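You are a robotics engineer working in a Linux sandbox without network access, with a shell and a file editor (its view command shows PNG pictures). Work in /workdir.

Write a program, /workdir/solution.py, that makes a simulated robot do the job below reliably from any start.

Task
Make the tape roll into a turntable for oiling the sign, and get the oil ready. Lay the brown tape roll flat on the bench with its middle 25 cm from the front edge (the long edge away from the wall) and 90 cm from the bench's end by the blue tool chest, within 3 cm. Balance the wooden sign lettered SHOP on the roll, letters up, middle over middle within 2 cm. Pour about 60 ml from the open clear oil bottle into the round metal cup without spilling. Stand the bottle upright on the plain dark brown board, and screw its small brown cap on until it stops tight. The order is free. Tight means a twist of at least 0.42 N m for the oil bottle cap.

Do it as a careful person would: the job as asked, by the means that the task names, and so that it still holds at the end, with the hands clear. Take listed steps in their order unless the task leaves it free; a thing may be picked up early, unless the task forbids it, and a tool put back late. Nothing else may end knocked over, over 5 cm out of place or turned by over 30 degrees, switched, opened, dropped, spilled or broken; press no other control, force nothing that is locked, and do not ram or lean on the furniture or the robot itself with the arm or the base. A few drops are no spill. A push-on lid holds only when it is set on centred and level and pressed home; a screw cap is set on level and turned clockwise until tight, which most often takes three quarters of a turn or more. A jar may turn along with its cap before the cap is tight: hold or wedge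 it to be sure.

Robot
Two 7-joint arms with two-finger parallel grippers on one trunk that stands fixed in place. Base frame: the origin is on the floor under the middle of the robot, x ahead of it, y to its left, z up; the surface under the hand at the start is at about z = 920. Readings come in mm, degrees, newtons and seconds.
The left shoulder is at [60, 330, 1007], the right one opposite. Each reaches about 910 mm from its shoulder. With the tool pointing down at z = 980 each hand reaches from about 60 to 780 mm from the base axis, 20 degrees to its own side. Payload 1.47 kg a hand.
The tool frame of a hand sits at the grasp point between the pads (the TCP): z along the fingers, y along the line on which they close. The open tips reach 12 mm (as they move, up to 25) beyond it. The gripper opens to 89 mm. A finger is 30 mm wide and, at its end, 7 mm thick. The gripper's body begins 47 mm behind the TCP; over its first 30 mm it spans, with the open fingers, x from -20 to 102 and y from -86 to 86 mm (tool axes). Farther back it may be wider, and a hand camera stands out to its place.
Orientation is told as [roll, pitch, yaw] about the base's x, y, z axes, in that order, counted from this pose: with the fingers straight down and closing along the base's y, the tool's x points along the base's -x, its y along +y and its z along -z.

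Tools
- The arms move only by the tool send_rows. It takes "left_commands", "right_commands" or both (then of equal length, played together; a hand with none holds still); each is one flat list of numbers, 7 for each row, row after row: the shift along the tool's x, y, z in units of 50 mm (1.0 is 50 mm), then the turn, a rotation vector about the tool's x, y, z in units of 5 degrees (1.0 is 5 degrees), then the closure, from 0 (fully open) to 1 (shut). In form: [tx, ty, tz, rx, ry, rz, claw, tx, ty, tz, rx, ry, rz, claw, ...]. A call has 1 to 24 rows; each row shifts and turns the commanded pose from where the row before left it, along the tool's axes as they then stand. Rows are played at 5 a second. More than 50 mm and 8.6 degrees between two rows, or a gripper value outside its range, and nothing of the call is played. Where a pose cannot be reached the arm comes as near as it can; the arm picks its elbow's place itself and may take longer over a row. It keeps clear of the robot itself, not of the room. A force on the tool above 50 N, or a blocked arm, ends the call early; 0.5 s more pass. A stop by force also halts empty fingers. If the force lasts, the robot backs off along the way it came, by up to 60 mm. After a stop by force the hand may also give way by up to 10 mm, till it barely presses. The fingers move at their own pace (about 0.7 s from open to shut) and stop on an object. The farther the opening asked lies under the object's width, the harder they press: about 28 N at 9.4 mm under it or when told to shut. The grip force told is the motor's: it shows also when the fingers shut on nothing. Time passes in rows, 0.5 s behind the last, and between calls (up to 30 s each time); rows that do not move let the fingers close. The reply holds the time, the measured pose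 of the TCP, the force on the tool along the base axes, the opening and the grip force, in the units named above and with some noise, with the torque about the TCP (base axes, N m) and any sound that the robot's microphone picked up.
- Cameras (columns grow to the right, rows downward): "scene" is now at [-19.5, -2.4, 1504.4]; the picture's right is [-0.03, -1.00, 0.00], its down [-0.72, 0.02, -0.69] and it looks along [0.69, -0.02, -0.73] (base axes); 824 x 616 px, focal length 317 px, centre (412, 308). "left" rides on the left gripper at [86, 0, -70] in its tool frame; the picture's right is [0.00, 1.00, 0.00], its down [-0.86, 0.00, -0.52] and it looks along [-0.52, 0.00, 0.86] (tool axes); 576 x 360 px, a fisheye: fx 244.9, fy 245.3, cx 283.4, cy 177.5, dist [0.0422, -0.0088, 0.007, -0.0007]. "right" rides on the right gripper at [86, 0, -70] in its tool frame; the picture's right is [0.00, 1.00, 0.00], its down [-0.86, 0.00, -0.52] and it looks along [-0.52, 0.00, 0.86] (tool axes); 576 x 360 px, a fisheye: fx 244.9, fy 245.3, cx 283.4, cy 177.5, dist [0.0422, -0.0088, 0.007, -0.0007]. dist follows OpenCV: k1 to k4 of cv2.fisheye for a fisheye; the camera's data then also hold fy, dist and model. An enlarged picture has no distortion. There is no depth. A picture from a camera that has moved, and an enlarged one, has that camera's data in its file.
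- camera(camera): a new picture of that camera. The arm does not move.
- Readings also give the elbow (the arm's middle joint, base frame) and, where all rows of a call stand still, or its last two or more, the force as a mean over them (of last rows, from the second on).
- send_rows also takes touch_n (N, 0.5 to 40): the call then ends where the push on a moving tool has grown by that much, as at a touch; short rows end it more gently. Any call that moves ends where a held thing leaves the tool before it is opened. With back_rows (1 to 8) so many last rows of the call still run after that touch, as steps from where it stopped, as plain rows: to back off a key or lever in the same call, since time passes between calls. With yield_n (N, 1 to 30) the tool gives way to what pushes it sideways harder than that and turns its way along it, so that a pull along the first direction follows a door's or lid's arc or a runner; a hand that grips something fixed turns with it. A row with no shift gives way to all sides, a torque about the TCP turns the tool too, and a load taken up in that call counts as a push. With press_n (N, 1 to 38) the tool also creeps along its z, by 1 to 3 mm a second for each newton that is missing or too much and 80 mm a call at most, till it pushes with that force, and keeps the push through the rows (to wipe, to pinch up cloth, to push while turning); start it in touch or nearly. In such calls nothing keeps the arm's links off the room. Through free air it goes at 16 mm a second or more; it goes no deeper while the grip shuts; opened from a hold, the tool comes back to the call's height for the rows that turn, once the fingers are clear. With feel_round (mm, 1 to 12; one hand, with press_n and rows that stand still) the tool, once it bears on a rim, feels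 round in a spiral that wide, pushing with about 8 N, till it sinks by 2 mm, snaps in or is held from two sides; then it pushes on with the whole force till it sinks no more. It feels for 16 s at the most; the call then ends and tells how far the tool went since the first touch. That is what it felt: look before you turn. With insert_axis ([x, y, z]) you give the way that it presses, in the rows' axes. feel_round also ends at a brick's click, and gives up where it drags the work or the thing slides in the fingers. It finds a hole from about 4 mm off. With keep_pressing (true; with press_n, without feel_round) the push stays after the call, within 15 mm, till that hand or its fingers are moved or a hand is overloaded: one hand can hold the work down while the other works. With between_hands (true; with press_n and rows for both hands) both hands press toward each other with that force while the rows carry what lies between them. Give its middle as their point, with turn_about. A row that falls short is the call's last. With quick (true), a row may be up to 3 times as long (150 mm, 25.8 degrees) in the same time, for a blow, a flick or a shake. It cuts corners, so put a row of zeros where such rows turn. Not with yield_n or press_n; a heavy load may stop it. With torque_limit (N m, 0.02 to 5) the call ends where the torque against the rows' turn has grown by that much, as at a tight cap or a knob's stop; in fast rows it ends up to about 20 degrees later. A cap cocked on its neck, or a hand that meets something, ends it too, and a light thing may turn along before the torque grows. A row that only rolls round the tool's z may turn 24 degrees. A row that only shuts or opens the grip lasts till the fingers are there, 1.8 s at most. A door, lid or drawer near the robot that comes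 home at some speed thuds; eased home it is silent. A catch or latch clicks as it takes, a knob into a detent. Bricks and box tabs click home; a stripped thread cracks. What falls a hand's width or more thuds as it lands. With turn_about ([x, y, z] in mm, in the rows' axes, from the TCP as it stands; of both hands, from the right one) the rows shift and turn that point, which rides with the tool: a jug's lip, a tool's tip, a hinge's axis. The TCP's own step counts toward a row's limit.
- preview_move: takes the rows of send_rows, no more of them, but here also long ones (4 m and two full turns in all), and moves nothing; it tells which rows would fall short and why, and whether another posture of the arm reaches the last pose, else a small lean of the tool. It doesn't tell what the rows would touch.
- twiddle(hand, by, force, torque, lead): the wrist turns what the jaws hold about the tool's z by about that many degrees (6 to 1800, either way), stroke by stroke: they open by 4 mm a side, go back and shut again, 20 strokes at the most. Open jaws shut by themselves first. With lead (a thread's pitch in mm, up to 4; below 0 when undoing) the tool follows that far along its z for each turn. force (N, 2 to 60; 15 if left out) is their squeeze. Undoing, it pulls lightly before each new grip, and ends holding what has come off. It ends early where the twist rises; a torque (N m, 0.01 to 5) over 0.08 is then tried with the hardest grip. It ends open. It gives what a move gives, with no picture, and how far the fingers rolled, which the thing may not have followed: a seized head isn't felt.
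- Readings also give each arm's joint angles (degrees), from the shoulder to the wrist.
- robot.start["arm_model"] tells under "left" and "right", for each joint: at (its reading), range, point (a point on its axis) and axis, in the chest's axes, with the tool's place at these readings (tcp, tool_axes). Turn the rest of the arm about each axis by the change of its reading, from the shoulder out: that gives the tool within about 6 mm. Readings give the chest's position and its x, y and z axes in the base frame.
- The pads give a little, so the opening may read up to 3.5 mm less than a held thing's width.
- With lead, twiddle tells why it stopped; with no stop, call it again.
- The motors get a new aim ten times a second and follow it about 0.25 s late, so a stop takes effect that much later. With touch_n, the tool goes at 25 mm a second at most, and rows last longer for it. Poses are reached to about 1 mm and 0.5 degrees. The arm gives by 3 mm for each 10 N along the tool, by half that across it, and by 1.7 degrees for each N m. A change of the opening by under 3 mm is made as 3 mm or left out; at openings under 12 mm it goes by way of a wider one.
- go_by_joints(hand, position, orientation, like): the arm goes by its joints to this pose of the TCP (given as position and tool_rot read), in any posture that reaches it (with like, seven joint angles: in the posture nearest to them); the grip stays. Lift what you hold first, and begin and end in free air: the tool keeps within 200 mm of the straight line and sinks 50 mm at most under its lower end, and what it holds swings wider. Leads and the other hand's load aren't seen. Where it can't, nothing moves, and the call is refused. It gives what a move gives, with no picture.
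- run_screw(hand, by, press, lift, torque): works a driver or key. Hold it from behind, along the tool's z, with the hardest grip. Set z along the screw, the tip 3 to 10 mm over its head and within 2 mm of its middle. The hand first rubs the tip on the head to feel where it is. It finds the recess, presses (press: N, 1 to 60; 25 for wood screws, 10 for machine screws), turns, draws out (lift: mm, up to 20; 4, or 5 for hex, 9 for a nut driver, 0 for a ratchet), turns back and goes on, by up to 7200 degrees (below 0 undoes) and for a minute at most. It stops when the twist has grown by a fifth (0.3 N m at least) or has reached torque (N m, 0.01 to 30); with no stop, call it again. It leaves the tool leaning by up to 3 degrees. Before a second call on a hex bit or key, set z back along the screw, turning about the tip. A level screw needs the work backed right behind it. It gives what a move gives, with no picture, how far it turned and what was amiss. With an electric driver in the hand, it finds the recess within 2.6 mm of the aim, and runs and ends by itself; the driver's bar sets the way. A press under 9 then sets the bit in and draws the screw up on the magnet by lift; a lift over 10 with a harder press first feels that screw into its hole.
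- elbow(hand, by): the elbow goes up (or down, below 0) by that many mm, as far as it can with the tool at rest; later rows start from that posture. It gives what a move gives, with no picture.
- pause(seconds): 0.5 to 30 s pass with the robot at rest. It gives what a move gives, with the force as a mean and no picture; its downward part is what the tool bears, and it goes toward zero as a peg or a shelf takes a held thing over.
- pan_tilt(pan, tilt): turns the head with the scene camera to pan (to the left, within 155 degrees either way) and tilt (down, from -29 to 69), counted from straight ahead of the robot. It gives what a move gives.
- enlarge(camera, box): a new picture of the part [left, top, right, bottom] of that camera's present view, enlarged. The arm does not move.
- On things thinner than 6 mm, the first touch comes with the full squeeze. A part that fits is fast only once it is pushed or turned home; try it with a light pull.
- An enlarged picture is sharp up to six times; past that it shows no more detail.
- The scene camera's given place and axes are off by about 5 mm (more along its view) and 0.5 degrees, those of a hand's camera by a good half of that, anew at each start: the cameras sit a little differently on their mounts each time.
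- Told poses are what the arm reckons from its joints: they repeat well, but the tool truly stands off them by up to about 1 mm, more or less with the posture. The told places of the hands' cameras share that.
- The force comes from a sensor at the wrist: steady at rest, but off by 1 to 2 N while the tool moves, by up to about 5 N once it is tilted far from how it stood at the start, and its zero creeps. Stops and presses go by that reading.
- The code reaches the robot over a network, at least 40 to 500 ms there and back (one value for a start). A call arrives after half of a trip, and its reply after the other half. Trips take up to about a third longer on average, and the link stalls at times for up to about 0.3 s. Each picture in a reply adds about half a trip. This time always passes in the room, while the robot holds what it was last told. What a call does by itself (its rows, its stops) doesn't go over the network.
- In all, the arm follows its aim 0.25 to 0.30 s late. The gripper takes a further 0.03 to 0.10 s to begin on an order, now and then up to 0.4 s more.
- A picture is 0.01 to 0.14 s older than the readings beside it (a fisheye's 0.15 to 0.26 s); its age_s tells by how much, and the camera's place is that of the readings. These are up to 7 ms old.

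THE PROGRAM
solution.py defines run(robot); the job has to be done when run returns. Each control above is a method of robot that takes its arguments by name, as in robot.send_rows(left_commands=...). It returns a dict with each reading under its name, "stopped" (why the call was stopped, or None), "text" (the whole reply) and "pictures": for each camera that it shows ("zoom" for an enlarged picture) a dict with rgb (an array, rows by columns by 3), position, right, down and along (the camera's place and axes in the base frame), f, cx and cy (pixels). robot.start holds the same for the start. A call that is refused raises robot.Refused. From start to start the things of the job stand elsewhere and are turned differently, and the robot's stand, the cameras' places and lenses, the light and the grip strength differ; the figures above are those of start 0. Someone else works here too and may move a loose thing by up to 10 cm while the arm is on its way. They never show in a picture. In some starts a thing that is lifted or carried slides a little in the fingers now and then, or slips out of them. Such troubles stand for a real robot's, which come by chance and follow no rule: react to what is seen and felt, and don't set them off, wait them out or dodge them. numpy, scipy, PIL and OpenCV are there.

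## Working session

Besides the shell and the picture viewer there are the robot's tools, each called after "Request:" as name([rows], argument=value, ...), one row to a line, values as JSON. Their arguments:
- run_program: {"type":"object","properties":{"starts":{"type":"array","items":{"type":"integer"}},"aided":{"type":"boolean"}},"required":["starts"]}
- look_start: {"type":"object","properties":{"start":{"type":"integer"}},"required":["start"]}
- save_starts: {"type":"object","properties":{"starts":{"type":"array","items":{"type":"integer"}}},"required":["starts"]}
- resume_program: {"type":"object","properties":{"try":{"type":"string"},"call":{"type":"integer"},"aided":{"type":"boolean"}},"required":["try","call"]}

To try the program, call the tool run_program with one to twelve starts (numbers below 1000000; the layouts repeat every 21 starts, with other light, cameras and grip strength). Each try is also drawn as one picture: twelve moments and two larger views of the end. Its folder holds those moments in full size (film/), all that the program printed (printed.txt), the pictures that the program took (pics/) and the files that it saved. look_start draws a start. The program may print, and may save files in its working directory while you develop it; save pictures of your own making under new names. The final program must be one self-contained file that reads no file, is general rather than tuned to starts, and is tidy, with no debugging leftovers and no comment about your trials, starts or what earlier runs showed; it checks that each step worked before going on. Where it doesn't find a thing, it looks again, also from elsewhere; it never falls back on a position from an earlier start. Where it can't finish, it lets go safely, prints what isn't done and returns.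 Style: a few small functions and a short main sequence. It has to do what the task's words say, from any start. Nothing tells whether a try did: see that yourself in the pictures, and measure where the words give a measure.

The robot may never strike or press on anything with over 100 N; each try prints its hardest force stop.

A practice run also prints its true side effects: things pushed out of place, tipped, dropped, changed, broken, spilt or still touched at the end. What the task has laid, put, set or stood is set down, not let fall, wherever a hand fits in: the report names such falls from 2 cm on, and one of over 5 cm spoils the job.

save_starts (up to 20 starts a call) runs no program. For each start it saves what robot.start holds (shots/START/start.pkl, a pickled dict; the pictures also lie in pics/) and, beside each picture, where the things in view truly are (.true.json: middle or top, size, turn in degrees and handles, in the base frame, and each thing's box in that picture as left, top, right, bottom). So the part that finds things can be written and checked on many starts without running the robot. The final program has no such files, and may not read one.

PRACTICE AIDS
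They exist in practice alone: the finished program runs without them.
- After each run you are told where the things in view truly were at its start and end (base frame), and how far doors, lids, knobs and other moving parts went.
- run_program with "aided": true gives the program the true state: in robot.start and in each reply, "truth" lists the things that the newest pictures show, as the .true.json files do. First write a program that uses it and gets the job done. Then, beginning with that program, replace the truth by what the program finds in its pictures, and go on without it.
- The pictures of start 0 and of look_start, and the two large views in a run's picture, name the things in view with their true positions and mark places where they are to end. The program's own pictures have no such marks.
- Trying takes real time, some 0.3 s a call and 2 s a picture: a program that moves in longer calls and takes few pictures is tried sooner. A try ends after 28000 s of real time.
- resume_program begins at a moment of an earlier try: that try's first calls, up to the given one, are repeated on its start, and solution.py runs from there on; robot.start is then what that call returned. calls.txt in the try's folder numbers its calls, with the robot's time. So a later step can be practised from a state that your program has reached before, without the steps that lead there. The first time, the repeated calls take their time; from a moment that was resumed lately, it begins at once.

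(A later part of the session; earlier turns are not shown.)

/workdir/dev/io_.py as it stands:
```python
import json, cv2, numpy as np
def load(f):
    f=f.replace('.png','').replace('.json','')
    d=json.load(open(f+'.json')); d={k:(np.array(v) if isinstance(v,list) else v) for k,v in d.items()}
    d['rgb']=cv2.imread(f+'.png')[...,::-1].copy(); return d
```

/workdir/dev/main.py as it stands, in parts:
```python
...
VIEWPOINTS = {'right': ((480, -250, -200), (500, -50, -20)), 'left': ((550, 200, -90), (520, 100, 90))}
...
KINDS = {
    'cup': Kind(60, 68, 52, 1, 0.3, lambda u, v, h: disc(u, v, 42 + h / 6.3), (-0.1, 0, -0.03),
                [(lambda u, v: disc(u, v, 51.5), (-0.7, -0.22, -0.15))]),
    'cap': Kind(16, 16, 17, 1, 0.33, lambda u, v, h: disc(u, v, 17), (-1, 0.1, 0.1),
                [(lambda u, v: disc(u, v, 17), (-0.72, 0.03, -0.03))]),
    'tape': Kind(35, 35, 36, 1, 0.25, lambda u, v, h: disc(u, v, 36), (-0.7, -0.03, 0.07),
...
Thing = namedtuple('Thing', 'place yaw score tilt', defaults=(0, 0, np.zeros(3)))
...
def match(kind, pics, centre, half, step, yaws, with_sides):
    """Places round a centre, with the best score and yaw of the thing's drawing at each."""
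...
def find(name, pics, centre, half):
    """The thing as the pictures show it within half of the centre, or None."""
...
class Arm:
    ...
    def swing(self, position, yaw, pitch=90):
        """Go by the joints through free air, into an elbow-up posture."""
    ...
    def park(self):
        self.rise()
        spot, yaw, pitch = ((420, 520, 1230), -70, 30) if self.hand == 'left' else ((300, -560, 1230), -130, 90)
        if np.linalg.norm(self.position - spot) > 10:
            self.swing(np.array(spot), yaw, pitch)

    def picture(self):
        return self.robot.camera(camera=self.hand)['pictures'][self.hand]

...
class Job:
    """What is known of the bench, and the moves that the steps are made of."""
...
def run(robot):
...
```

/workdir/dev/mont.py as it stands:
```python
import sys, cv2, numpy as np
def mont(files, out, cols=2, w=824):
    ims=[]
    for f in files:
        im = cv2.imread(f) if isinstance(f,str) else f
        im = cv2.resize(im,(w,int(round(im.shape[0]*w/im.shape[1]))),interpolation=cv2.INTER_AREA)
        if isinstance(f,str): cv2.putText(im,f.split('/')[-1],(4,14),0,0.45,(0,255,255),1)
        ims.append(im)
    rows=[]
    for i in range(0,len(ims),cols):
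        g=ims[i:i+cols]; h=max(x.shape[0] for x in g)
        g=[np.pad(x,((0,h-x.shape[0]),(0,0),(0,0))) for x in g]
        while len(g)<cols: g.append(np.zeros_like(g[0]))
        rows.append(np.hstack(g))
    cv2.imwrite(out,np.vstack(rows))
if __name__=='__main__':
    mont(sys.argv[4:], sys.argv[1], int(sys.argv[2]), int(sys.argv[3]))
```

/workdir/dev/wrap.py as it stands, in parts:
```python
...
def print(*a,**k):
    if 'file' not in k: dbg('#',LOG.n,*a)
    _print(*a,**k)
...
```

```bash
cd /workdir/dev; cat > t9.py <<'E'
import time, numpy as np
from io_ import load
import main as M
np.set_printoptions(precision=1,suppress=True)
R=M.refine
def refine(kind,pics,rough,half,spin):
    f=R(kind,pics,rough,half,spin)
    if f.score>0.2 or half<30: print('   ',rough.place,rough.yaw,rough.tilt,'->',f.place,f.yaw,'%.2f'%f.score)
    return f
M.refine=refine
for n,z in ((277,920),(280,920),(280,929.8),(282,929.8)):
    p=load(f'/workdir/runs/033_start72/pics/{n}_right.png')
    print(n,z)
    t=time.time(); f=M.find('sign',[p],np.array([734,-154,z]),120)
    print(n,f,round(time.time()-t,1), p.get('age_s'))
E
python t9.py
```

```text
277 920
    [ 736.5 -159.   920. ] 270 [0. 0. 0.] -> [ 735.9 -158.6  920. ] 270.0 0.32
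    [ 736.5 -121.5  920. ] 90 [0. 0. 0.] -> [ 735.5 -121.8  920. ] 88.5 0.21
    [736.5 -84.  920. ] 270 [0. 0. 0.] -> [736.1 -84.2 920. ] 270.0 0.18
    [ 735.9 -158.6  920. ] 270.0 [0. 0. 0.] -> [ 735.9 -158.7  920. ] 270.0 0.32
    [ 735.9 -158.6  929.9] 270.0 [ 6. -0.  0.] -> [ 734.4 -151.5  930.7] 270.0 0.39
    [ 735.9 -158.6  938.1] 270.0 [11. -0.  0.] -> [ 734.  -143.   941.2] 270.0 0.27
    [ 735.9 -158.6  929.9] 270.0 [-6.  0. -0.] -> [ 734.4 -154.1  929.5] 270.0 0.40
    [ 735.9 -158.6  938.1] 270.0 [-11.   0.  -0.] -> [ 734.2 -153.5  937.1] 270.0 0.25
    [ 735.9 -158.6  946.2] 270.0 [-16.   0.  -0.] -> [ 735.  -153.3  944.7] 270.0 0.20
    [ 735.9 -158.6  929.1] 270.0 [ -0. -14.   0.] -> [ 738.8 -152.6  929.8] 270.0 0.42
    [ 735.9 -158.6  935.3] 270.0 [ -0. -24.   0.] -> [ 738.3 -150.6  936.3] 270.0 0.23
    [ 735.9 -158.6  929.1] 270.0 [ 0. 14. -0.] -> [ 732.3 -152.9  930. ] 267.5 0.35
    [ 735.9 -158.6  935.3] 270.0 [ 0. 24. -0.] -> [ 730.2 -151.1  937.8] 267.5 0.22
    [ 735.5 -121.8  920. ] 88.5 [0. 0. 0.] -> [ 735.5 -121.6  920. ] 91.0 0.21
    [ 735.5 -121.8  929.9] 88.5 [-6.   0.2  0. ] -> [ 735.5 -118.1  929.6] 88.5 0.26
    [ 735.5 -121.8  929.9] 88.5 [ 6.  -0.2 -0. ] -> [ 735.2 -115.9  930.5] 88.5 0.25
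    [ 735.5 -121.8  938.1] 88.5 [11.  -0.3 -0. ] -> [ 734.7 -110.8  940.2] 91.0 0.22
    [ 735.5 -121.8  929.1] 88.5 [ 0.4 14.   0. ] -> [ 733.1 -153.2  929.5] 88.5 0.23
    [ 735.5 -121.8  929.1] 88.5 [ -0.4 -14.   -0. ] -> [ 737.8 -117.6  929.6] 91.0 0.24
    [736.1 -84.2 929.9] 270.0 [ 6. -0.  0.] -> [735.7 -80.5 930.3] 270.0 0.22
    [736.1 -84.2 938.1] 270.0 [11. -0.  0.] -> [734.9 -77.4 939.4] 270.0 0.20
    [736.1 -84.2 929.9] 270.0 [-6.  0. -0.] -> [735.2 -81.8 929.7] 270.0 0.24
    [736.1 -84.2 929.1] 270.0 [ -0. -14.   0.] -> [738.2 -81.3 929.6] 270.0 0.22
277 Thing(place=array([ 738.8, -152.6,  929.8]), yaw=np.float64(270.0), score=np.float32(0.42388058), tilt=array([ -0., -14.,   0.])) 20.7 0.227
280 920
    [ 734.  -156.5  920. ] 270 [0. 0. 0.] -> [ 734.1 -158.   920. ] 270.0 0.40
    [ 734.  -121.5  920. ] 90 [0. 0. 0.] -> [ 734.6 -121.2  920. ] 90.0 0.24
    [ 734. -194.  920.] 90 [0. 0. 0.] -> [ 733.7 -194.5  920. ] 90.0 0.24
280 Thing(place=array([ 734.1, -158. ,  920. ]), yaw=np.float64(270.0), score=np.float32(0.3991583), tilt=array([0., 0., 0.])) 1.6 0.244
280 929.8
    [ 734.  -151.5  929.8] 270 [0. 0. 0.] -> [ 734.  -152.4  929.8] 270.0 0.54
    [ 734.  -116.5  929.8] 90 [0. 0. 0.] -> [ 734.  -116.5  929.8] 90.0 0.31
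    [ 734.  -189.   929.8] 90 [0. 0. 0.] -> [ 733.5 -187.5  929.8] 90.0 0.28
280 Thing(place=array([ 734. , -152.4,  929.8]), yaw=np.float64(270.0), score=np.float32(0.5404788), tilt=array([0., 0., 0.])) 1.7 0.244
282 929.8
    [ 734.  -151.5  929.8] 270 [0. 0. 0.] -> [ 734.  -150.8  929.8] 270.0 0.54
    [ 734.  -116.5  929.8] 90 [0. 0. 0.] -> [ 734.  -115.   929.8] 90.0 0.30
    [ 734.  -186.5  929.8] 90 [0. 0. 0.] -> [ 733.6 -186.5  929.8] 90.0 0.28
282 Thing(place=array([ 734. , -150.8,  929.8]), yaw=np.float64(270.0), score=np.float32(0.5382476), tilt=array([0., 0., 0.])) 1.6 0.241
```

```bash
cd /workdir/dev; nproc; cat > t10.py <<'E'
import glob, json, numpy as np, sys
from io_ import load
import main as M
from multiprocessing import Pool
np.set_printoptions(precision=1,suppress=True,linewidth=200)
K=M.KINDS['sign']
def one(run):
    out=[]
    for f in sorted(glob.glob(run+'/pics/*_right.json'))[::-1][:12][::-1]:
        d=json.load(open(f))
        if not (1075<d['position'][2]<1130 and d['along'][2]<-0.7): continue
        p=load(f); c=p['position']+p['along']*(938-p['position'][2])/p['along'][2]; c[2]=920
        for z0 in (920,955):
            c[2]=z0
            pl,sc,yw=M.match(K,[p],c,100,2.5,np.arange(0,360,6),False)
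            k=sc.argmax(); fit=M.refine(K,[p],M.Thing(pl[k],yw[k]),23,4.5)
            if fit.score>0.28:
                zs=np.arange(-12,16,3)
                s=np.array([M.refine(K,[p],fit._replace(place=fit.place+dz*M.UP),15,3).score for dz in zs])
                out.append(f"{run[-11:]} {f[-14:-11]} z0 {z0} s0 {fit.score:.2f} best dz {zs[s.argmax()]} {s.max():.2f}")
    seen=set(); res=[]
    for o in out:
        k=o.split()[3]
        if k not in seen: seen.add(k); res.append(o)
    return ' | '.join(res)
if __name__=='__main__':
    runs=sorted(glob.glob('/workdir/runs/033_start*')+glob.glob('/workdir/runs/022_start*')+glob.glob('/workdir/runs/014_start*'))
    with Pool(4) as P:
        for r in P.imap(one,runs): print(r,flush=True)
E
OMP_NUM_THREADS=1 timeout 560 python t10.py
```

```text
2
014_start21 450 z0 920 s0 0.53 best dz 3 0.57 | 014_start21 472 z0 955 s0 0.54 best dz 3 0.57
014_start22 255 z0 920 s0 0.50 best dz 3 0.60 | 014_start22 276 z0 955 s0 0.53 best dz 3 0.59
014_start23 267 z0 920 s0 0.58 best dz 3 0.64 | 014_start23 290 z0 955 s0 0.57 best dz 3 0.61
014_start24 266 z0 920 s0 0.58 best dz 0 0.58 | 014_start24 288 z0 955 s0 0.59 best dz 0 0.59
014_start25 235 z0 920 s0 0.53 best dz 0 0.53 | 014_start25 257 z0 955 s0 0.52 best dz -3 0.53
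014_start26 016 z0 920 s0 0.47 best dz -3 0.54 | 014_start26 256 z0 955 s0 0.58 best dz 0 0.58
014_start27 254 z0 920 s0 0.59 best dz 0 0.59 | 014_start27 276 z0 955 s0 0.58 best dz 0 0.58

014_start29 253 z0 920 s0 0.52 best dz -3 0.61 | 014_start29 274 z0 955 s0 0.51 best dz -3 0.58
014_start30 403 z0 920 s0 0.57 best dz -3 0.58 | 014_start30 422 z0 955 s0 0.57 best dz 0 0.57
014_start31 256 z0 920 s0 0.59 best dz 0 0.59 | 014_start31 310 z0 955 s0 0.56 best dz 0 0.58
014_start32 237 z0 920 s0 0.54 best dz 3 0.62 | 014_start32 257 z0 955 s0 0.51 best dz 3 0.59
022_start55 298 z0 920 s0 0.59 best dz 0 0.59 | 022_start55 322 z0 955 s0 0.56 best dz 0 0.56
022_start56 418 z0 920 s0 0.55 best dz -3 0.63 | 022_start56 440 z0 955 s0 0.54 best dz -3 0.57
022_start57 277 z0 920 s0 0.55 best dz -3 0.58 | 022_start57 297 z0 955 s0 0.53 best dz -3 0.57
022_start59 253 z0 920 s0 0.54 best dz 3 0.60 | 022_start59 278 z0 955 s0 0.55 best dz 3 0.61
022_start60 288 z0 920 s0 0.61 best dz 0 0.61 | 022_start60 307 z0 955 s0 0.55 best dz 0 0.56
022_start63 277 z0 920 s0 0.55 best dz 0 0.55 | 022_start63 321 z0 955 s0 0.50 best dz 3 0.57
022_start64 273 z0 920 s0 0.55 best dz -3 0.55 | 022_start64 294 z0 955 s0 0.53 best dz -3 0.59
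022_start65 264 z0 920 s0 0.50 best dz -3 0.57 | 022_start65 287 z0 955 s0 0.48 best dz -6 0.58
022_start66 264 z0 920 s0 0.60 best dz 0 0.60 | 022_start66 284 z0 955 s0 0.56 best dz 0 0.60
022_start67 246 z0 920 s0 0.42 best dz 6 0.58 | 022_start67 292 z0 955 s0 0.40 best dz 6 0.57
022_start68 018 z0 920 s0 0.47 best dz 3 0.53 | 022_start68 268 z0 955 s0 0.53 best dz 3 0.58
022_start69 269 z0 920 s0 0.52 best dz 3 0.58 | 022_start69 317 z0 955 s0 0.50 best dz 3 0.58
033_start70 283 z0 920 s0 0.58 best dz 3 0.60 | 033_start70 302 z0 955 s0 0.51 best dz 3 0.59
033_start71 271 z0 920 s0 0.44 best dz -6 0.57 | 033_start71 291 z0 955 s0 0.45 best dz -6 0.58
033_start72 277 z0 920 s0 0.32 best dz 12 0.57 | 033_start72 323 z0 955 s0 0.42 best dz 6 0.58
033_start73 267 z0 920 s0 0.51 best dz -3 0.61 | 033_start73 290 z0 955 s0 0.45 best dz -6 0.57
033_start74 394 z0 920 s0 0.53 best dz 3 0.55 | 033_start74 414 z0 955 s0 0.55 best dz 0 0.55
033_start75 359 z0 920 s0 0.34 best dz 9 0.55 | 033_start75 378 z0 955 s0 0.31 best dz 9 0.54
```

```bash
cd /workdir/dev; cat > t11.py <<'E'
import glob, json, numpy as np, cv2
from io_ import load
from mont import mont
import main as M
ims=[]
for s in (70,71,72,75):
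    run=f'/workdir/runs/033_start{s}'
    ps=[load(f) for f in sorted(glob.glob(run+'/pics/0[01]*_right.png'))]
    print(len(ps),{k:v for k,v in ps[0].items() if k!='rgb'})
    im=np.max([p['rgb'] for p in ps],0)[190:360,130:440,::-1]
    ims.append(cv2.resize(im,None,fx=2.6,fy=2.6,interpolation=cv2.INTER_CUBIC))
mont(ims,'/tmp/m.png',2,806)
E
python t11.py
```

```text
4 {'position': array([ 214.4, -109. , 1325.7]), 'right': array([-2.e-04,  1.e+00,  8.e-04]), 'down': array([ 8.551e-01, -2.000e-04,  5.183e-01]), 'along': array([ 5.183e-01,  7.000e-04, -8.551e-01]), 'f': 244.9, 'cx': 283.4, 'cy': 177.5, 'fy': 245.3, 'dist': array([ 0.0422, -0.0088,  0.007 , -0.0007]), 'model': 'fisheye', 'age_s': 0.222}
4 {'position': array([ 198.6, -146.5, 1362.3]), 'right': array([ 0.0025,  1.    , -0.    ]), 'down': array([ 0.8551, -0.0021,  0.5184]), 'along': array([ 0.5184, -0.0013, -0.8551]), 'f': 244.9, 'cx': 283.4, 'cy': 177.5, 'fy': 245.3, 'dist': array([ 0.0422, -0.0088,  0.007 , -0.0007]), 'model': 'fisheye', 'age_s': 0.211}
4 {'position': array([ 204.8, -133. , 1370.1]), 'right': array([2.e-03, 1.e+00, 3.e-04]), 'down': array([ 0.8556, -0.0019,  0.5177]), 'along': array([ 0.5177, -0.0009, -0.8556]), 'f': 244.9, 'cx': 283.4, 'cy': 177.5, 'fy': 245.3, 'dist': array([ 0.0422, -0.0088,  0.007 , -0.0007]), 'model': 'fisheye', 'age_s': 0.217}
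4 {'position': array([ 247.6, -203.8, 1344. ]), 'right': array([-1.e-04,  1.e+00, -0.e+00]), 'down': array([8.557e-01, 1.000e-04, 5.175e-01]), 'along': array([ 0.5175,  0.    , -0.8557]), 'f': 244.9, 'cx': 283.4, 'cy': 177.5, 'fy': 245.3, 'dist': array([ 0.0422, -0.0088,  0.007 , -0.0007]), 'model': 'fisheye', 'age_s': 0.224}
```

View /tmp/m.png

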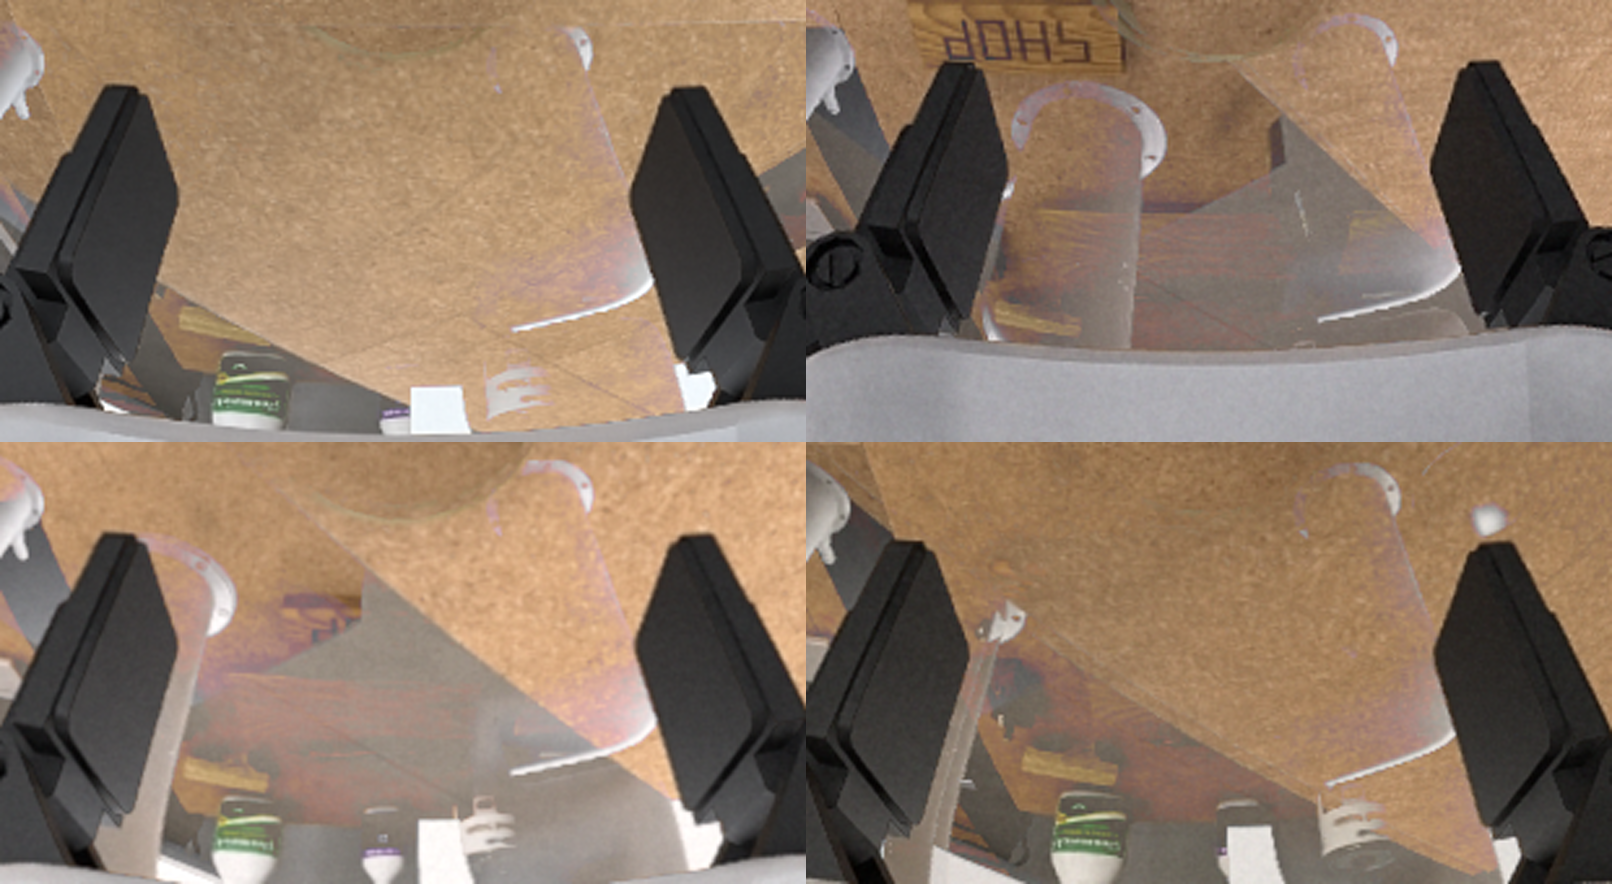

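```bash
cd /workdir/dev; cat > t11.py <<'E'
import glob, json, numpy as np, cv2, pickle
from io_ import load
import main as M
K=M.KINDS['sign']
np.set_printoptions(precision=1,suppress=True,linewidth=200)
rows=[]
for run in sorted(glob.glob('/workdir/runs/033_start*')+glob.glob('/workdir/runs/022_start*')+glob.glob('/workdir/runs/014_start*')):
    fs=sorted(glob.glob(run+'/pics/*_right.png'))
    ps=[load(f) for f in fs[:4]]
    light=np.max([p['rgb'].mean(-1) for p in ps],0)
    ref=np.median(light[200:300,240:330])
    dark=light<0.5*ref
    L=np.array([283-np.argmax(dark[r,283::-1]) for r in range(205,290)]); R=np.array([283+np.argmax(dark[r,283:]) for r in range(205,290)])
    ok=(R-L>120)&(L<283)&(R>283)
    g=np.where(ok,R-L,999); k=np.where(g<=g.min()+1)[0]
    top=205+np.argmax(dark[205:290,150:420].sum(1)>10)
    # best dz on the roll
    dz=[]
    for f in fs[::-1][:8]:
        d=json.load(open(f.replace('png','json')))
        if not (1110<d['position'][2]<1130 and d['along'][2]<-0.7): continue
        p=load(f); c=p['position']+p['along']*(973-p['position'][2])/p['along'][2]; c[2]=955
        pl,sc,yw=M.match(K,[p],c,70,2.5,np.arange(0,360,6),False)
        j=sc.argmax(); fit=M.refine(K,[p],M.Thing(pl[j],yw[j]),23,4.5)
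        if fit.score>0.28:
            zs=np.arange(-10,14,2.)
            s=np.array([M.refine(K,[p],fit._replace(place=fit.place+z*M.UP),12,2).score for z in zs])
            dz.append(np.average(zs,weights=(s-s.max()+0.06).clip(0))); break
    if dz:
        rows.append((g.min(),205+k.mean(),top,dz[0],ps[0]['f'])); print(run[-11:],np.array(rows[-1]),flush=True)
A=np.array(rows); pickle.dump(A,open('/tmp/fing.pkl','wb'))
for cols in ([0],[0,1],[0,2]):
    X=np.c_[A[:,cols],np.ones(len(A))]; b=np.linalg.lstsq(X,A[:,3],rcond=None)[0]; print(cols,b.round(3).tolist(),np.std(A[:,3]),np.std(A[:,3]-X@b))
E
timeout 570 python t11.py
```

```text
014_start21 [172.  263.  223.    1.1 244.9]
014_start22 [158.  227.5 205.    3.5 244.9]
014_start23 [174.  261.5 218.    1.2 244.9]
014_start24 [175.  256.5 213.    0.5 244.9]
014_start25 [171.  256.  212.   -1.7 244.9]
014_start26 [169.  259.5 219.   -1.  244.9]
014_start27 [170.  259.5 218.   -0.1 244.9]
014_start29 [167.  258.7 217.   -2.8 244.9]
014_start30 [169.  257.  216.   -1.2 244.9]
014_start31 [170.  265.5 225.    0.4 244.9]
014_start32 [173.  266.6 225.    3.5 244.9]
022_start55 [173.  257.5 215.    0.7 244.9]
022_start56 [168.  255.5 215.   -2.6 244.9]
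022_start57 [165.  261.  220.   -1.7 244.9]
022_start59 [174.  265.  223.    2.9 244.9]
022_start60 [165.  265.5 225.   -0.7 244.9]
022_start63 [176.  263.  220.    3.7 244.9]
022_start64 [153.  226.  220.   -2.7 244.9]
022_start65 [163.  259.5 219.   -4.6 244.9]
022_start66 [170.  260.  219.   -0.1 244.9]
022_start67 [179.  268.5 226.    7.  244.9]
022_start68 [175.  263.5 221.    1.9 244.9]
022_start69 [173.  268.  227.    4.1 244.9]
033_start70 [176.  266.  223.    3.7 244.9]
033_start71 [164.  254.5 214.   -5.8 244.9]
033_start72 [178.  268.  226.    6.6 244.9]
033_start73 [166.  251.  210.   -6.3 244.9]
033_start74 [173.  264.5 223.    1.7 244.9]
033_start75 [180.  271.5 228.    9.6 244.9]
033_start76 [178.  263.5 221.    4.3 244.9]
033_start77 [170.  247.  218.    1.2 244.9]
033_start78 [172.  266.  225.    2.1 244.9]
033_start79 [171.  255.5 213.   -1.8 244.9]
033_start80 [173.  260.5 205.    0.9 244.9]
033_start81 [165.  262.5 222.   -2.8 244.9]
[0] [0.423, -71.401] 3.4424271660331245 2.4623456013114757
[0, 1] [0.568, -0.113, -66.743] 3.4424271660331245 2.3626235757632883
[0, 2] [0.36, 0.164, -96.541] 3.4424271660331245 2.3064723544851
```

```bash
cd /workdir/dev; cat > t12.py <<'E'
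import glob, json, numpy as np, cv2, pickle
from io_ import load
import main as M
np.set_printoptions(precision=1,suppress=True,linewidth=200)
def nearer(p,d): return dict(p,position=p['position']+d*p['along'])
def best(name,p,fit):
    K=M.KINDS[name]; zs=np.arange(-14,15,2.)
    s=np.array([M.refine(K,[nearer(p,z)],fit,10,2).score for z in zs]); return np.average(zs,weights=(s-s.max()+0.05).clip(0)),s[7],s.max()
rows=[]
for run in sorted(glob.glob('/workdir/runs/033_start*')+glob.glob('/workdir/runs/022_start*')+glob.glob('/workdir/runs/014_start*'))[::-1]:
    fs=sorted(glob.glob(run+'/pics/*_right.png'))[::-1][:16]
    res={}
    for f in fs:
        d=json.load(open(f.replace('png','json')))
        if not (1075<d['position'][2]<1130 and d['along'][2]<-0.7): continue
        z=d['position'][2]
        name,z0,key=('sign',955,'top') if z>1112 else ('tape',920,'tape') if z>1094 else ('sign',920,'sign')
        if key in res: continue
        K=M.KINDS[name]
        p=load(f); c=p['position']+p['along']*(z0+K.top-p['position'][2])/p['along'][2]; c[2]=z0
        pl,sc,yw=M.match(K,[p],c,70,2.5 if name=='sign' else 1.5,np.arange(0,K.turns,6),False)
        j=sc.argmax(); fit=M.refine(K,[p],M.Thing(pl[j],yw[j]),20,4.5)
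        if fit.score>0.28: res[key]=np.array(best(name,p,fit))
    print(run[-11:],*[f'{k} {res[k][0]:.1f} {res[k][1]:.2f} {res[k][2]:.2f}' for k in ('tape','sign','top') if k in res],flush=True)
    if len(res)==3: rows.append([res[k][0] for k in ('tape','sign','top')])
A=np.array(rows); print((A[:,0]-A[:,1]).mean(),(A[:,0]-A[:,1]).std(),(A[:,2]-A[:,1]).std(),A.std(0))
E
timeout 570 python t12.py
```

```text
033_start81 tape -3.4 0.51 0.52 sign -2.7 0.57 0.60 top -3.5 0.57 0.62
033_start80 tape 1.4 0.52 0.53 sign 0.8 0.59 0.59 top 1.1 0.58 0.58
033_start79 tape -2.2 0.51 0.51 sign -2.1 0.58 0.61 top -2.2 0.58 0.60
033_start78 tape 2.5 0.49 0.50 sign 2.6 0.57 0.60 top 2.4 0.56 0.58
033_start77 tape 0.6 0.51 0.51 sign 1.0 0.62 0.62 top 1.2 0.58 0.58
033_start76 tape 4.0 0.49 0.51 sign 5.6 0.49 0.60 top 5.3 0.49 0.59
033_start75 tape 11.0 0.29 0.43 sign 10.0 0.35 0.56 top 11.3 0.32 0.57
033_start74 tape 1.9 0.50 0.50 sign 2.5 0.56 0.58 top 1.9 0.55 0.57
033_start73 tape -6.9 0.42 0.48 sign -8.5 0.43 0.65 top -6.4 0.46 0.59
033_start72 tape 7.5 0.42 0.51 sign 8.9 0.40 0.59 top 7.9 0.42 0.60
033_start71 tape -6.2 0.39 0.44 sign -6.0 0.47 0.59 top -6.2 0.46 0.59
033_start70 tape 4.9 0.47 0.51 sign 2.4 0.58 0.62 top 4.0 0.52 0.58
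022_start69 tape 4.9 0.47 0.51 sign 4.2 0.53 0.61 top 4.6 0.50 0.58
022_start68 tape 2.1 0.54 0.55 sign 2.7 0.55 0.59 top 2.7 0.56 0.59
022_start67 tape 7.8 0.41 0.50 sign 7.9 0.40 0.57 top 7.8 0.40 0.58
022_start66 tape -1.0 0.49 0.49 sign 0.1 0.60 0.60 top -0.1 0.61 0.61
022_start65 tape -6.0 0.41 0.45 sign -5.2 0.51 0.60 top -5.5 0.48 0.59
022_start64 tape -3.0 0.45 0.47 sign -3.0 0.55 0.59 top -3.3 0.54 0.58
022_start63 tape 3.9 0.42 0.44 sign 5.8 0.47 0.59 top 4.0 0.51 0.57
022_start60 tape -2.3 0.51 0.52 sign 0.1 0.61 0.61 top -0.9 0.60 0.60
022_start59 tape 2.8 0.53 0.55 sign 4.0 0.54 0.60 top 3.2 0.55 0.59
022_start57 tape -3.1 0.48 0.49 sign -2.0 0.55 0.57 top -2.2 0.56 0.58
022_start56 tape -4.4 0.48 0.50 sign -2.1 0.58 0.60 top -3.4 0.55 0.59
022_start55 tape 1.1 0.47 0.47 sign 0.2 0.61 0.61 top 0.5 0.57 0.57
014_start32 tape 4.3 0.47 0.50 sign 5.4 0.50 0.61 top 4.3 0.52 0.59
014_start31 tape 0.6 0.52 0.52 sign 0.9 0.60 0.60 top 0.8 0.58 0.58
014_start30 tape -2.1 0.46 0.46 sign -1.6 0.57 0.59 top -1.7 0.58 0.59
014_start29 tape -4.3 0.47 0.49 sign -3.8 0.54 0.60 top -3.7 0.52 0.57
014_start28 tape 2.3 0.49 0.50
014_start27 tape -0.1 0.51 0.51 sign 1.2 0.59 0.59 top 0.4 0.58 0.58
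014_start26 tape -1.9 0.53 0.54 sign -1.5 0.58 0.59 top -1.5 0.59 0.60
014_start25 tape -2.1 0.42 0.42 sign -1.3 0.54 0.55 top -1.8 0.55 0.56
014_start24 tape 0.3 0.49 0.49 sign 0.3 0.60 0.60 top 0.4 0.59 0.59
014_start23 tape 1.6 0.50 0.50 sign 2.4 0.59 0.61 top 1.4 0.61 0.62
014_start22 tape 3.7 0.46 0.48 sign 4.7 0.52 0.59 top 4.0 0.54 0.61
014_start21 tape 1.9 0.43 0.43 sign 2.7 0.55 0.58 top 1.6 0.56 0.57
-0.4807576938320259 1.00069550077324 0.7828988909620092 [4.1 4.1 4. ]
```

```bash
cd /workdir/dev; cat > t13.py <<'E'
import glob, json, numpy as np, cv2, pickle, time
from io_ import load
import main as M
np.set_printoptions(precision=1,suppress=True,linewidth=200)
def nearer(p,d): return dict(p,position=p['position']+d*p['along'])
true={81:-3.2,80:1.1,79:-2.2,78:2.5,77:1,76:5,75:10.8,74:2,73:-7.3,72:8.1,71:-6.1,70:3.8}
for s,t in true.items():
    run=f'/workdir/runs/033_start{s}'
    ps=[load(f) for f in sorted(glob.glob(run+'/pics/01*_right.png'))]
    tr=json.load(open(glob.glob(f'/workdir/shots/{s%21}/pics/*scene.true.json')[0])) if glob.glob(f'/workdir/shots/{s%21}/pics/*scene.true.json') else None
    if s==81: print(str(tr)[:600], [p['position'] for p in ps])
    tr=tr if isinstance(tr,list) else tr['things']
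    N={'tape':'tape roll','sign':'engraved shop sign','cup':'oil cup','board':'walnut blank'}
    zs=np.arange(-15,16,3.); tot=0; out=[]; t0=time.time()
    for n,full in N.items():
        th=[x for x in tr if x['name']==full]
        if not th: continue
        th=M.Thing(np.array([*th[0]['centre'][:2],920.]),th[0]['yaw'])
        sc=np.array([[M.refine(M.KINDS[n],[nearer(p,z)],th,16,3).score for z in zs] for p in ps])
        out.append(f"{n} {zs[sc.argmax(1)]} {sc.max(1).round(2).tolist()}".replace('0000000','')); tot=tot+sc.sum(0)
        out[-1]=f"{n} {zs[sc.argmax(1)]} "+'/'.join('%.2f'%v for v in sc.max(1))
    print(s,t,'est',zs[tot.argmax()],*out,'%.0fs'%(time.time()-t0),flush=True)
E
ls ../shots | head -50 | tr '\n' ' '; timeout 570 python t13.py
```

```text
0 1 10 11 12 13 14 15 16 17 18 2 21 3 4 5 6 7 8 9 {'time_s': 0.0, 'things': [{'name': 'tape roll', 'centre': [375.0, -434.0, 937.0], 'size': [72.0, 72.0, 35.0], 'yaw': -179.0, 'tilt': 0, 'foot_top_z': [920.0, 955.0], 'box': [647, 329, 700, 371]}, {'name': 'bench wing top', 'top': [770.0, 80.0, 920.0], 'size': [1200.0, 900.0], 'yaw': -90.0}, {'name': 'engraved shop sign', 'centre': [564.0, -390.0, 929.0], 'size': [190.0, 75.0, 18.0], 'yaw': -90.0, 'tilt': 0, 'foot_top_z': [920.0, 938.0], 'box': [574, 261, 673, 298]}, {'name': 'finishing oil bottle', 'centre': [383.0, 116.0, 1004.0], 'size': [62.0, 62.0, 168.0], 'yaw': 7.0, 'tilt': 0, 'foot_top [array([ 421.7, -353. , 1100.4]), array([ 429.9, -370. , 1099.5])]
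81 -3.2 est -3.0 tape [-3. -3.] 0.51/0.52 sign [-3. -6.] 0.31/0.19 cup [-15. -15.] 0.00/0.00 board [-15. -15.] 0.00/0.00 33s
80 1.1 est 0.0 tape [0. 0.] 0.49/0.48 sign [0. 0.] 0.42/0.43 cup [-15. -15.] 0.00/0.00 board [-15. -15.] 0.00/0.00 25s
79 -2.2 est -3.0 tape [-3. -3.] 0.50/0.49 sign [-15. -15.] 0.01/0.01 cup [-6. -9.] 0.22/0.21 board [-15. -15.] 0.00/0.00 20s
78 2.5 est 3.0 tape [0. 3.] 0.45/0.50 sign [  3. -15.] 0.37/0.01 cup [-15.   6.] 0.00/0.30 board [12.  0.] 0.27/0.44 20s
77 1 est 0.0 tape [0. 0.] 0.50/0.51 sign [0. 0.] 0.40/0.41 cup [-15. -15.] 0.00/0.00 board [-15. -15.] 0.00/0.00 24s
76 5 est 0.0 tape [0.] 0.44 sign [0.] 0.18 cup [-15.] 0.00 board [0.] 0.39 10s
75 10.8 est 12.0 tape [12. 12.] 0.43/0.43 sign [15. 15.] 0.08/0.07 cup [ -6. -12.] 0.00/0.00 board [-12. -12.] 0.00/0.00 20s
74 2 est 3.0 tape [0. 3.] 0.50/0.51 sign [3. 6.] 0.00/0.00 cup [-15. -15.] 0.00/0.00 board [-15. -15.] 0.00/0.00 31s
73 -7.3 est -6.0 tape [-6. -9.] 0.47/0.47 sign [-6. -6.] 0.06/0.11 cup [-15. -15.] 0.00/0.00 board [-15. -15.] 0.00/0.00 30s
72 8.1 est 9.0 tape [9. 6.] 0.49/0.49 sign [-15. -15.] 0.00/0.00 cup [-15. -15.] 0.00/0.00 board [-15. -15.] 0.00/0.00 30s
71 -6.1 est -6.0 tape [-6. -6.] 0.47/0.47 sign [-6. -6.] 0.46/0.45 cup [-15. -15.] 0.00/0.00 board [-15. -15.] 0.00/0.00 28s
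70 3.8 est 3.0 tape [6. 3.] 0.49/0.49 sign [-12.  -3.] 0.03/0.04 cup [-15. -15.] 0.00/0.00 board [-9. -6.] 0.00/0.00 28s
```

```bash
cd /workdir/dev; cat main.py > ../solution.py; cat >> ../solution.py <<'E'

def run(robot):
    job = Job(robot)
    arm = job.right
    job.left.park()
    for x, y, yaw in VIEWPOINTS['right']:
        arm.swing(np.array([x, y, 1230]), yaw)
        arm.picture()
E
```

```text
(no output)
```

Request:
run_program(starts=[72,73,75,76,65,67,71,80])

```text
start 72: the program ran to its end; ended at 13 s after 5 calls; force stops 0; side effects: none; picture: runs/038_start72/film.png
truly, at the start (base frame, mm): tape roll middle [401.0, -223.0, 937.0], turned -179.0 degrees; bench wing top top [820.0, 130.0, 920.0], turned -90.0 degrees; engraved shop sign middle [734.0, -154.0, 929.0], turned -90.0 degrees; finishing oil bottle middle [550.0, 252.0, 1004.0], turned 145.0 degrees; oil cup middle [409.0, 332.0, 950.0], turned -8.0 degrees; walnut blank middle [721.0, 70.0, 929.0], turned 13.0 degrees; oil bottle cap middle [450.0, -60.0, 928.0], turned -90.0 degrees
truly, at the end (base frame, mm): tape roll middle [401.0, -223.0, 937.0], turned -179.0 degrees; bench wing top top [820.0, 130.0, 920.0], turned -90.0 degrees; engraved shop sign middle [734.0, -154.0, 929.0], turned -90.0 degrees; finishing oil bottle middle [550.0, 252.0, 1004.0], turned 145.0 degrees; oil cup middle [409.0, 332.0, 950.0], turned -8.0 degrees; walnut blank middle [721.0, 70.0, 929.0], turned 13.0 degrees; oil bottle cap middle [450.0, -60.0, 928.0], turned -90.0 degrees; rubber stamp middle [650.0, 475.0, 959.0], turned -78.0 degrees; job card middle [660.0, 620.0, 920.0], turned -97.0 degrees; sponge middle [675.0, 365.0, 936.0]

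start 73: the program ran to its end; ended at 13 s after 5 calls; force stops 0; side effects: none; picture: runs/038_start73/film.png
truly, at the start (base frame, mm): tape roll middle [403.0, -346.0, 937.0], turned 87.0 degrees; bench wing top top [770.0, 80.0, 920.0], turned -90.0 degrees; engraved shop sign middle [696.0, -497.0, 929.0], turned -90.0 degrees; finishing oil bottle middle [401.0, -19.0, 1004.0], turned 40.0 degrees; oil cup middle [467.0, 250.0, 950.0], turned -115.0 degrees; walnut blank middle [649.0, 12.0, 929.0], turned 138.0 degrees; oil bottle cap middle [400.0, -110.0, 928.0], turned -90.0 degrees; sanding block middle [635.0, 205.0, 935.0], turned -18.0 degrees
truly, at the end (base frame, mm): tape roll middle [403.0, -346.0, 937.0], turned 87.0 degrees; bench wing top top [770.0, 80.0, 920.0], turned -90.0 degrees; engraved shop sign middle [696.0, -497.0, 929.0], turned -90.0 degrees; finishing oil bottle middle [401.0, -19.0, 1004.0], turned 40.0 degrees; oil cup middle [467.0, 250.0, 950.0], turned -115.0 degrees; walnut blank middle [649.0, 12.0, 929.0], turned 138.0 degrees; oil bottle cap middle [400.0, -110.0, 928.0], turned -90.0 degrees; rubber stamp middle [600.0, 425.0, 959.0], turned -78.0 degrees; job card middle [610.0, 570.0, 920.0], turned -97.0 degrees; sanding block middle [635.0, 205.0, 935.0], turned -18.0 degrees; sponge middle [625.0, 315.0, 936.0]

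start 75: the program ran to its end; ended at 13 s after 5 calls; force stops 0; side effects: none; picture: runs/038_start75/film.png
truly, at the start (base frame, mm): tape roll middle [421.0, -229.0, 937.0], turned -177.0 degrees; bench wing top top [770.0, 130.0, 920.0], turned -90.0 degrees; engraved shop sign middle [686.0, -299.0, 929.0], turned -90.0 degrees; finishing oil bottle middle [358.0, 49.0, 1004.0], turned 115.0 degrees; oil cup middle [536.0, 3.0, 950.0], turned 173.0 degrees; walnut blank middle [677.0, -54.0, 929.0], turned 88.0 degrees; oil bottle cap middle [400.0, -60.0, 928.0], turned -90.0 degrees
truly, at the end (base frame, mm): tape roll middle [421.0, -229.0, 937.0], turned -177.0 degrees; bench wing top top [770.0, 130.0, 920.0], turned -90.0 degrees; engraved shop sign middle [686.0, -299.0, 929.0], turned -90.0 degrees; finishing oil bottle middle [358.0, 49.0, 1004.0], turned 115.0 degrees; oil cup middle [536.0, 3.0, 950.0], turned 173.0 degrees; walnut blank middle [677.0, -54.0, 929.0], turned 88.0 degrees; oil bottle cap middle [400.0, -60.0, 928.0], turned -90.0 degrees; rubber stamp middle [600.0, 475.0, 959.0], turned -78.0 degrees; job card middle [610.0, 620.0, 920.0], turned -97.0 degrees; sponge middle [625.0, 365.0, 936.0]; bench brush middle [735.0, 390.0, 959.0], turned -88.0 degrees; sanding block middle [635.0, 255.0, 935.0], turned -18.0 degrees

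start 76: the program ran to its end; ended at 13 s after 5 calls; force stops 0; side effects: none; picture: runs/038_start76/film.png
truly, at the start (base frame, mm): tape roll middle [506.0, -307.0, 937.0], turned 95.0 degrees; bench wing top top [820.0, 130.0, 920.0], turned -90.0 degrees; engraved shop sign middle [692.0, -372.0, 929.0], turned -90.0 degrees; finishing oil bottle middle [573.0, -19.0, 1004.0], turned -164.0 degrees; oil cup middle [480.0, 390.0, 950.0], turned -129.0 degrees; walnut blank middle [753.0, -25.0, 929.0], turned 88.0 degrees; oil bottle cap middle [450.0, -60.0, 928.0], turned -90.0 degrees
truly, at the end (base frame, mm): tape roll middle [506.0, -307.0, 937.0], turned 95.0 degrees; bench wing top top [820.0, 130.0, 920.0], turned -90.0 degrees; engraved shop sign middle [692.0, -372.0, 929.0], turned -90.0 degrees; finishing oil bottle middle [573.0, -19.0, 1004.0], turned -164.0 degrees; oil cup middle [480.0, 390.0, 950.0], turned -129.0 degrees; walnut blank middle [753.0, -25.0, 929.0], turned 88.0 degrees; oil bottle cap middle [450.0, -60.0, 928.0], turned -90.0 degrees; rubber stamp middle [650.0, 475.0, 959.0], turned -78.0 degrees; job card middle [660.0, 620.0, 920.0], turned -97.0 degrees; sponge middle [675.0, 365.0, 936.0]

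start 65: the program ran to its end; ended at 14 s after 5 calls; force stops 0; side effects: none; picture: runs/038_start65/film.png
truly, at the start (base frame, mm): tape roll middle [517.0, -258.0, 937.0], turned 96.0 degrees; bench wing top top [770.0, 180.0, 920.0], turned -90.0 degrees; engraved shop sign middle [630.0, -367.0, 929.0], turned -90.0 degrees; finishing oil bottle middle [318.0, 9.0, 1004.0], turned 89.0 degrees; oil cup middle [393.0, 227.0, 950.0], turned -173.0 degrees; walnut blank middle [552.0, 69.0, 929.0], turned 87.0 degrees; oil bottle cap middle [400.0, -10.0, 928.0], turned -90.0 degrees
truly, at the end (base frame, mm): tape roll middle [517.0, -258.0, 937.0], turned 96.0 degrees; bench wing top top [770.0, 180.0, 920.0], turned -90.0 degrees; engraved shop sign middle [630.0, -367.0, 929.0], turned -90.0 degrees; finishing oil bottle middle [318.0, 9.0, 1004.0], turned 89.0 degrees; oil cup middle [393.0, 227.0, 950.0], turned -173.0 degrees; walnut blank middle [552.0, 69.0, 929.0], turned 87.0 degrees; oil bottle cap middle [400.0, -10.0, 928.0], turned -90.0 degrees; rubber stamp middle [600.0, 525.0, 959.0], turned -78.0 degrees; sponge middle [625.0, 415.0, 936.0]; job card middle [610.0, 670.0, 920.0], turned -97.0 degrees; bench brush middle [735.0, 440.0, 959.0], turned -88.0 degrees; sanding block middle [635.0, 305.0, 935.0], turned -18.0 degrees

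start 67: the program ran to its end; ended at 14 s after 5 calls; force stops 0; side effects: none; picture: runs/038_start67/film.png
truly, at the start (base frame, mm): tape roll middle [363.0, -207.0, 937.0], turned -95.0 degrees; bench wing top top [720.0, 130.0, 920.0], turned -90.0 degrees; engraved shop sign middle [579.0, -316.0, 929.0], turned -90.0 degrees; finishing oil bottle middle [301.0, 66.0, 1004.0], turned -18.0 degrees; oil cup middle [430.0, 237.0, 950.0], turned -132.0 degrees; walnut blank middle [593.0, -8.0, 929.0], turned -175.0 degrees; oil bottle cap middle [350.0, -60.0, 928.0], turned -90.0 degrees; sanding block middle [585.0, 255.0, 935.0], turned -18.0 degrees; sponge middle [575.0, 365.0, 936.0]
truly, at the end (base frame, mm): tape roll middle [363.0, -207.0, 937.0], turned -95.0 degrees; bench wing top top [720.0, 130.0, 920.0], turned -90.0 degrees; engraved shop sign middle [579.0, -316.0, 929.0], turned -90.0 degrees; finishing oil bottle middle [301.0, 66.0, 1004.0], turned -18.0 degrees; oil cup middle [430.0, 237.0, 950.0], turned -132.0 degrees; walnut blank middle [593.0, -8.0, 929.0], turned -175.0 degrees; rubber stamp middle [550.0, 475.0, 959.0], turned -78.0 degrees; oil bottle cap middle [350.0, -60.0, 928.0], turned -90.0 degrees; job card middle [560.0, 620.0, 920.0], turned -97.0 degrees; sponge middle [575.0, 365.0, 936.0]; bench brush middle [685.0, 390.0, 959.0], turned -88.0 degrees; sanding block middle [585.0, 255.0, 935.0], turned -18.0 degrees; ink pad middle [735.0, 615.0, 928.0], turned -90.0 degrees; oak sign board middle [790.0, -180.0, 929.0], turned -90.0 degrees

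start 71: the program ran to its end; ended at 15 s after 5 calls; force stops 0; side effects: none; picture: runs/038_start71/film.png
truly, at the start (base frame, mm): tape roll middle [320.0, -171.0, 937.0], turned 179.0 degrees; bench wing top top [770.0, 130.0, 920.0], turned -90.0 degrees; engraved shop sign middle [532.0, -314.0, 929.0], turned -90.0 degrees; finishing oil bottle middle [658.0, -54.0, 1004.0], turned 65.0 degrees; oil cup middle [486.0, 392.0, 950.0], turned 30.0 degrees; walnut blank middle [460.0, 158.0, 929.0], turned 129.0 degrees; oil bottle cap middle [400.0, -60.0, 928.0], turned -90.0 degrees; sanding block middle [635.0, 255.0, 935.0], turned -18.0 degrees; sponge middle [625.0, 365.0, 936.0]
truly, at the end (base frame, mm): tape roll middle [320.0, -171.0, 937.0], turned 179.0 degrees; bench wing top top [770.0, 130.0, 920.0], turned -90.0 degrees; engraved shop sign middle [532.0, -314.0, 929.0], turned -90.0 degrees; finishing oil bottle middle [658.0, -54.0, 1004.0], turned 65.0 degrees; oil cup middle [486.0, 392.0, 950.0], turned 30.0 degrees; walnut blank middle [460.0, 158.0, 929.0], turned 129.0 degrees; oil bottle cap middle [400.0, -60.0, 928.0], turned -90.0 degrees; rubber stamp middle [600.0, 475.0, 959.0], turned -78.0 degrees; job card middle [610.0, 620.0, 920.0], turned -97.0 degrees; sponge middle [625.0, 365.0, 936.0]; bench brush middle [735.0, 390.0, 959.0], turned -88.0 degrees; sanding block middle [635.0, 255.0, 935.0], turned -18.0 degrees

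start 80: the program ran to its end; ended at 14 s after 5 calls; force stops 0; side effects: none; picture: runs/038_start80/film.png
truly, at the start (base frame, mm): tape roll middle [451.0, -207.0, 937.0], turned -88.0 degrees; bench wing top top [770.0, 130.0, 920.0], turned -90.0 degrees; engraved shop sign middle [624.0, -183.0, 929.0], turned -90.0 degrees; finishing oil bottle middle [528.0, -7.0, 1004.0], turned -102.0 degrees; oil cup middle [428.0, 327.0, 950.0], turned 144.0 degrees; walnut blank middle [576.0, 125.0, 929.0], turned -174.0 degrees; oil bottle cap middle [400.0, -60.0, 928.0], turned -90.0 degrees; sanding block middle [635.0, 255.0, 935.0], turned -18.0 degrees; sponge middle [625.0, 365.0, 936.0]
truly, at the end (base frame, mm): tape roll middle [451.0, -207.0, 937.0], turned -88.0 degrees; bench wing top top [770.0, 130.0, 920.0], turned -90.0 degrees; engraved shop sign middle [624.0, -183.0, 929.0], turned -90.0 degrees; finishing oil bottle middle [528.0, -7.0, 1004.0], turned -102.0 degrees; oil cup middle [428.0, 327.0, 950.0], turned 144.0 degrees; walnut blank middle [576.0, 125.0, 929.0], turned -174.0 degrees; oil bottle cap middle [400.0, -60.0, 928.0], turned -90.0 degrees; rubber stamp middle [600.0, 475.0, 959.0], turned -78.0 degrees; job card middle [610.0, 620.0, 920.0], turned -97.0 degrees; sponge middle [625.0, 365.0, 936.0]; bench brush middle [735.0, 390.0, 959.0], turned -88.0 degrees; sanding block middle [635.0, 255.0, 935.0], turned -18.0 degrees
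```

```bash
cd /workdir/dev; cat > t13.py <<'E'
import glob, json, numpy as np, cv2, pickle, time
from io_ import load
import main as M
np.set_printoptions(precision=1,suppress=True,linewidth=200)
def nearer(p,d): return dict(p,position=p['position']+d*p['along'])
true={80:1.1,76:5,75:10.8,73:-7.3,72:8.1,71:-6.1,65:-5.5,67:7.8}
for s,t in true.items():
    run=f'/workdir/runs/038_start{s}'
    ps=[load(f) for f in sorted(glob.glob(run+'/pics/*_right.png'))[1:]]
    tr=json.load(open(glob.glob(f'/workdir/shots/{s%21}/pics/*scene.true.json')[0]))['things']
    N={'tape':'tape roll','sign':'engraved shop sign','cup':'oil cup','board':'walnut blank'}
    zs=np.arange(-15,16,3.); tot=0; out=[]; t0=time.time()
    for n,full in N.items():
        th=[x for x in tr if x['name']==full]
        if not th: continue
        th=M.Thing(np.array([*th[0]['centre'][:2],920.]),th[0]['yaw'])
        sc=np.array([[M.refine(M.KINDS[n],[nearer(p,z)],th,16,1.5).score for z in zs] for p in ps])
        tot=tot+sc.sum(0)
        out.append(f"{n} {zs[sc.argmax(1)]} "+'/'.join('%.2f'%v for v in sc.max(1)))
    print(s,t,'est',zs[tot.argmax()],*out,'%.0fs'%(time.time()-t0),flush=True)
E
timeout 570 python t13.py
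```

```text
80 1.1 est -3.0 tape [3. 0.] 0.54/0.46 sign [ 9. -3.] 0.48/0.45 cup [  3. -15.] 0.36/0.19 board [-3. -3.] 0.31/0.56 14s
76 5 est 0.0 tape [-15.   0.] 0.47/0.45 sign [-15.   6.] 0.00/0.12 cup [ 6. -3.] 0.25/0.19 board [3. 0.] 0.51/0.40 16s
75 10.8 est 12.0 tape [12.  9.] 0.48/0.41 sign [-15.  12.] 0.00/0.27 cup [12. 15.] 0.40/0.43 board [9. 9.] 0.50/0.49 14s
73 -7.3 est -12.0 tape [-12. -15.] 0.47/0.43 sign [ -6. -15.] 0.00/0.29 cup [-12.   3.] 0.37/0.41 board [ -9. -15.] 0.62/0.62 16s
72 8.1 est 6.0 tape [9. 6.] 0.53/0.48 sign [-12.   9.] 0.02/0.38 cup [ 9. -9.] 0.27/0.10 board [3. 3.] 0.53/0.50 17s
71 -6.1 est -6.0 tape [-6. -6.] 0.50/0.44 sign [-6. -3.] 0.48/0.39 cup [ -3. -12.] 0.30/0.24 board [-6. -9.] 0.52/0.55 16s
65 -5.5 est -6.0 tape [-3. -9.] 0.46/0.42 sign [-15.  -6.] 0.04/0.35 cup [-12. -12.] 0.35/0.09 board [-9. -6.] 0.60/0.54 14s
67 7.8 est 6.0 tape [3. 3.] 0.49/0.45 sign [12.  6.] 0.44/0.35 cup [-6. -3.] 0.32/0.32 board [0. 3.] 0.54/0.56 14s
```

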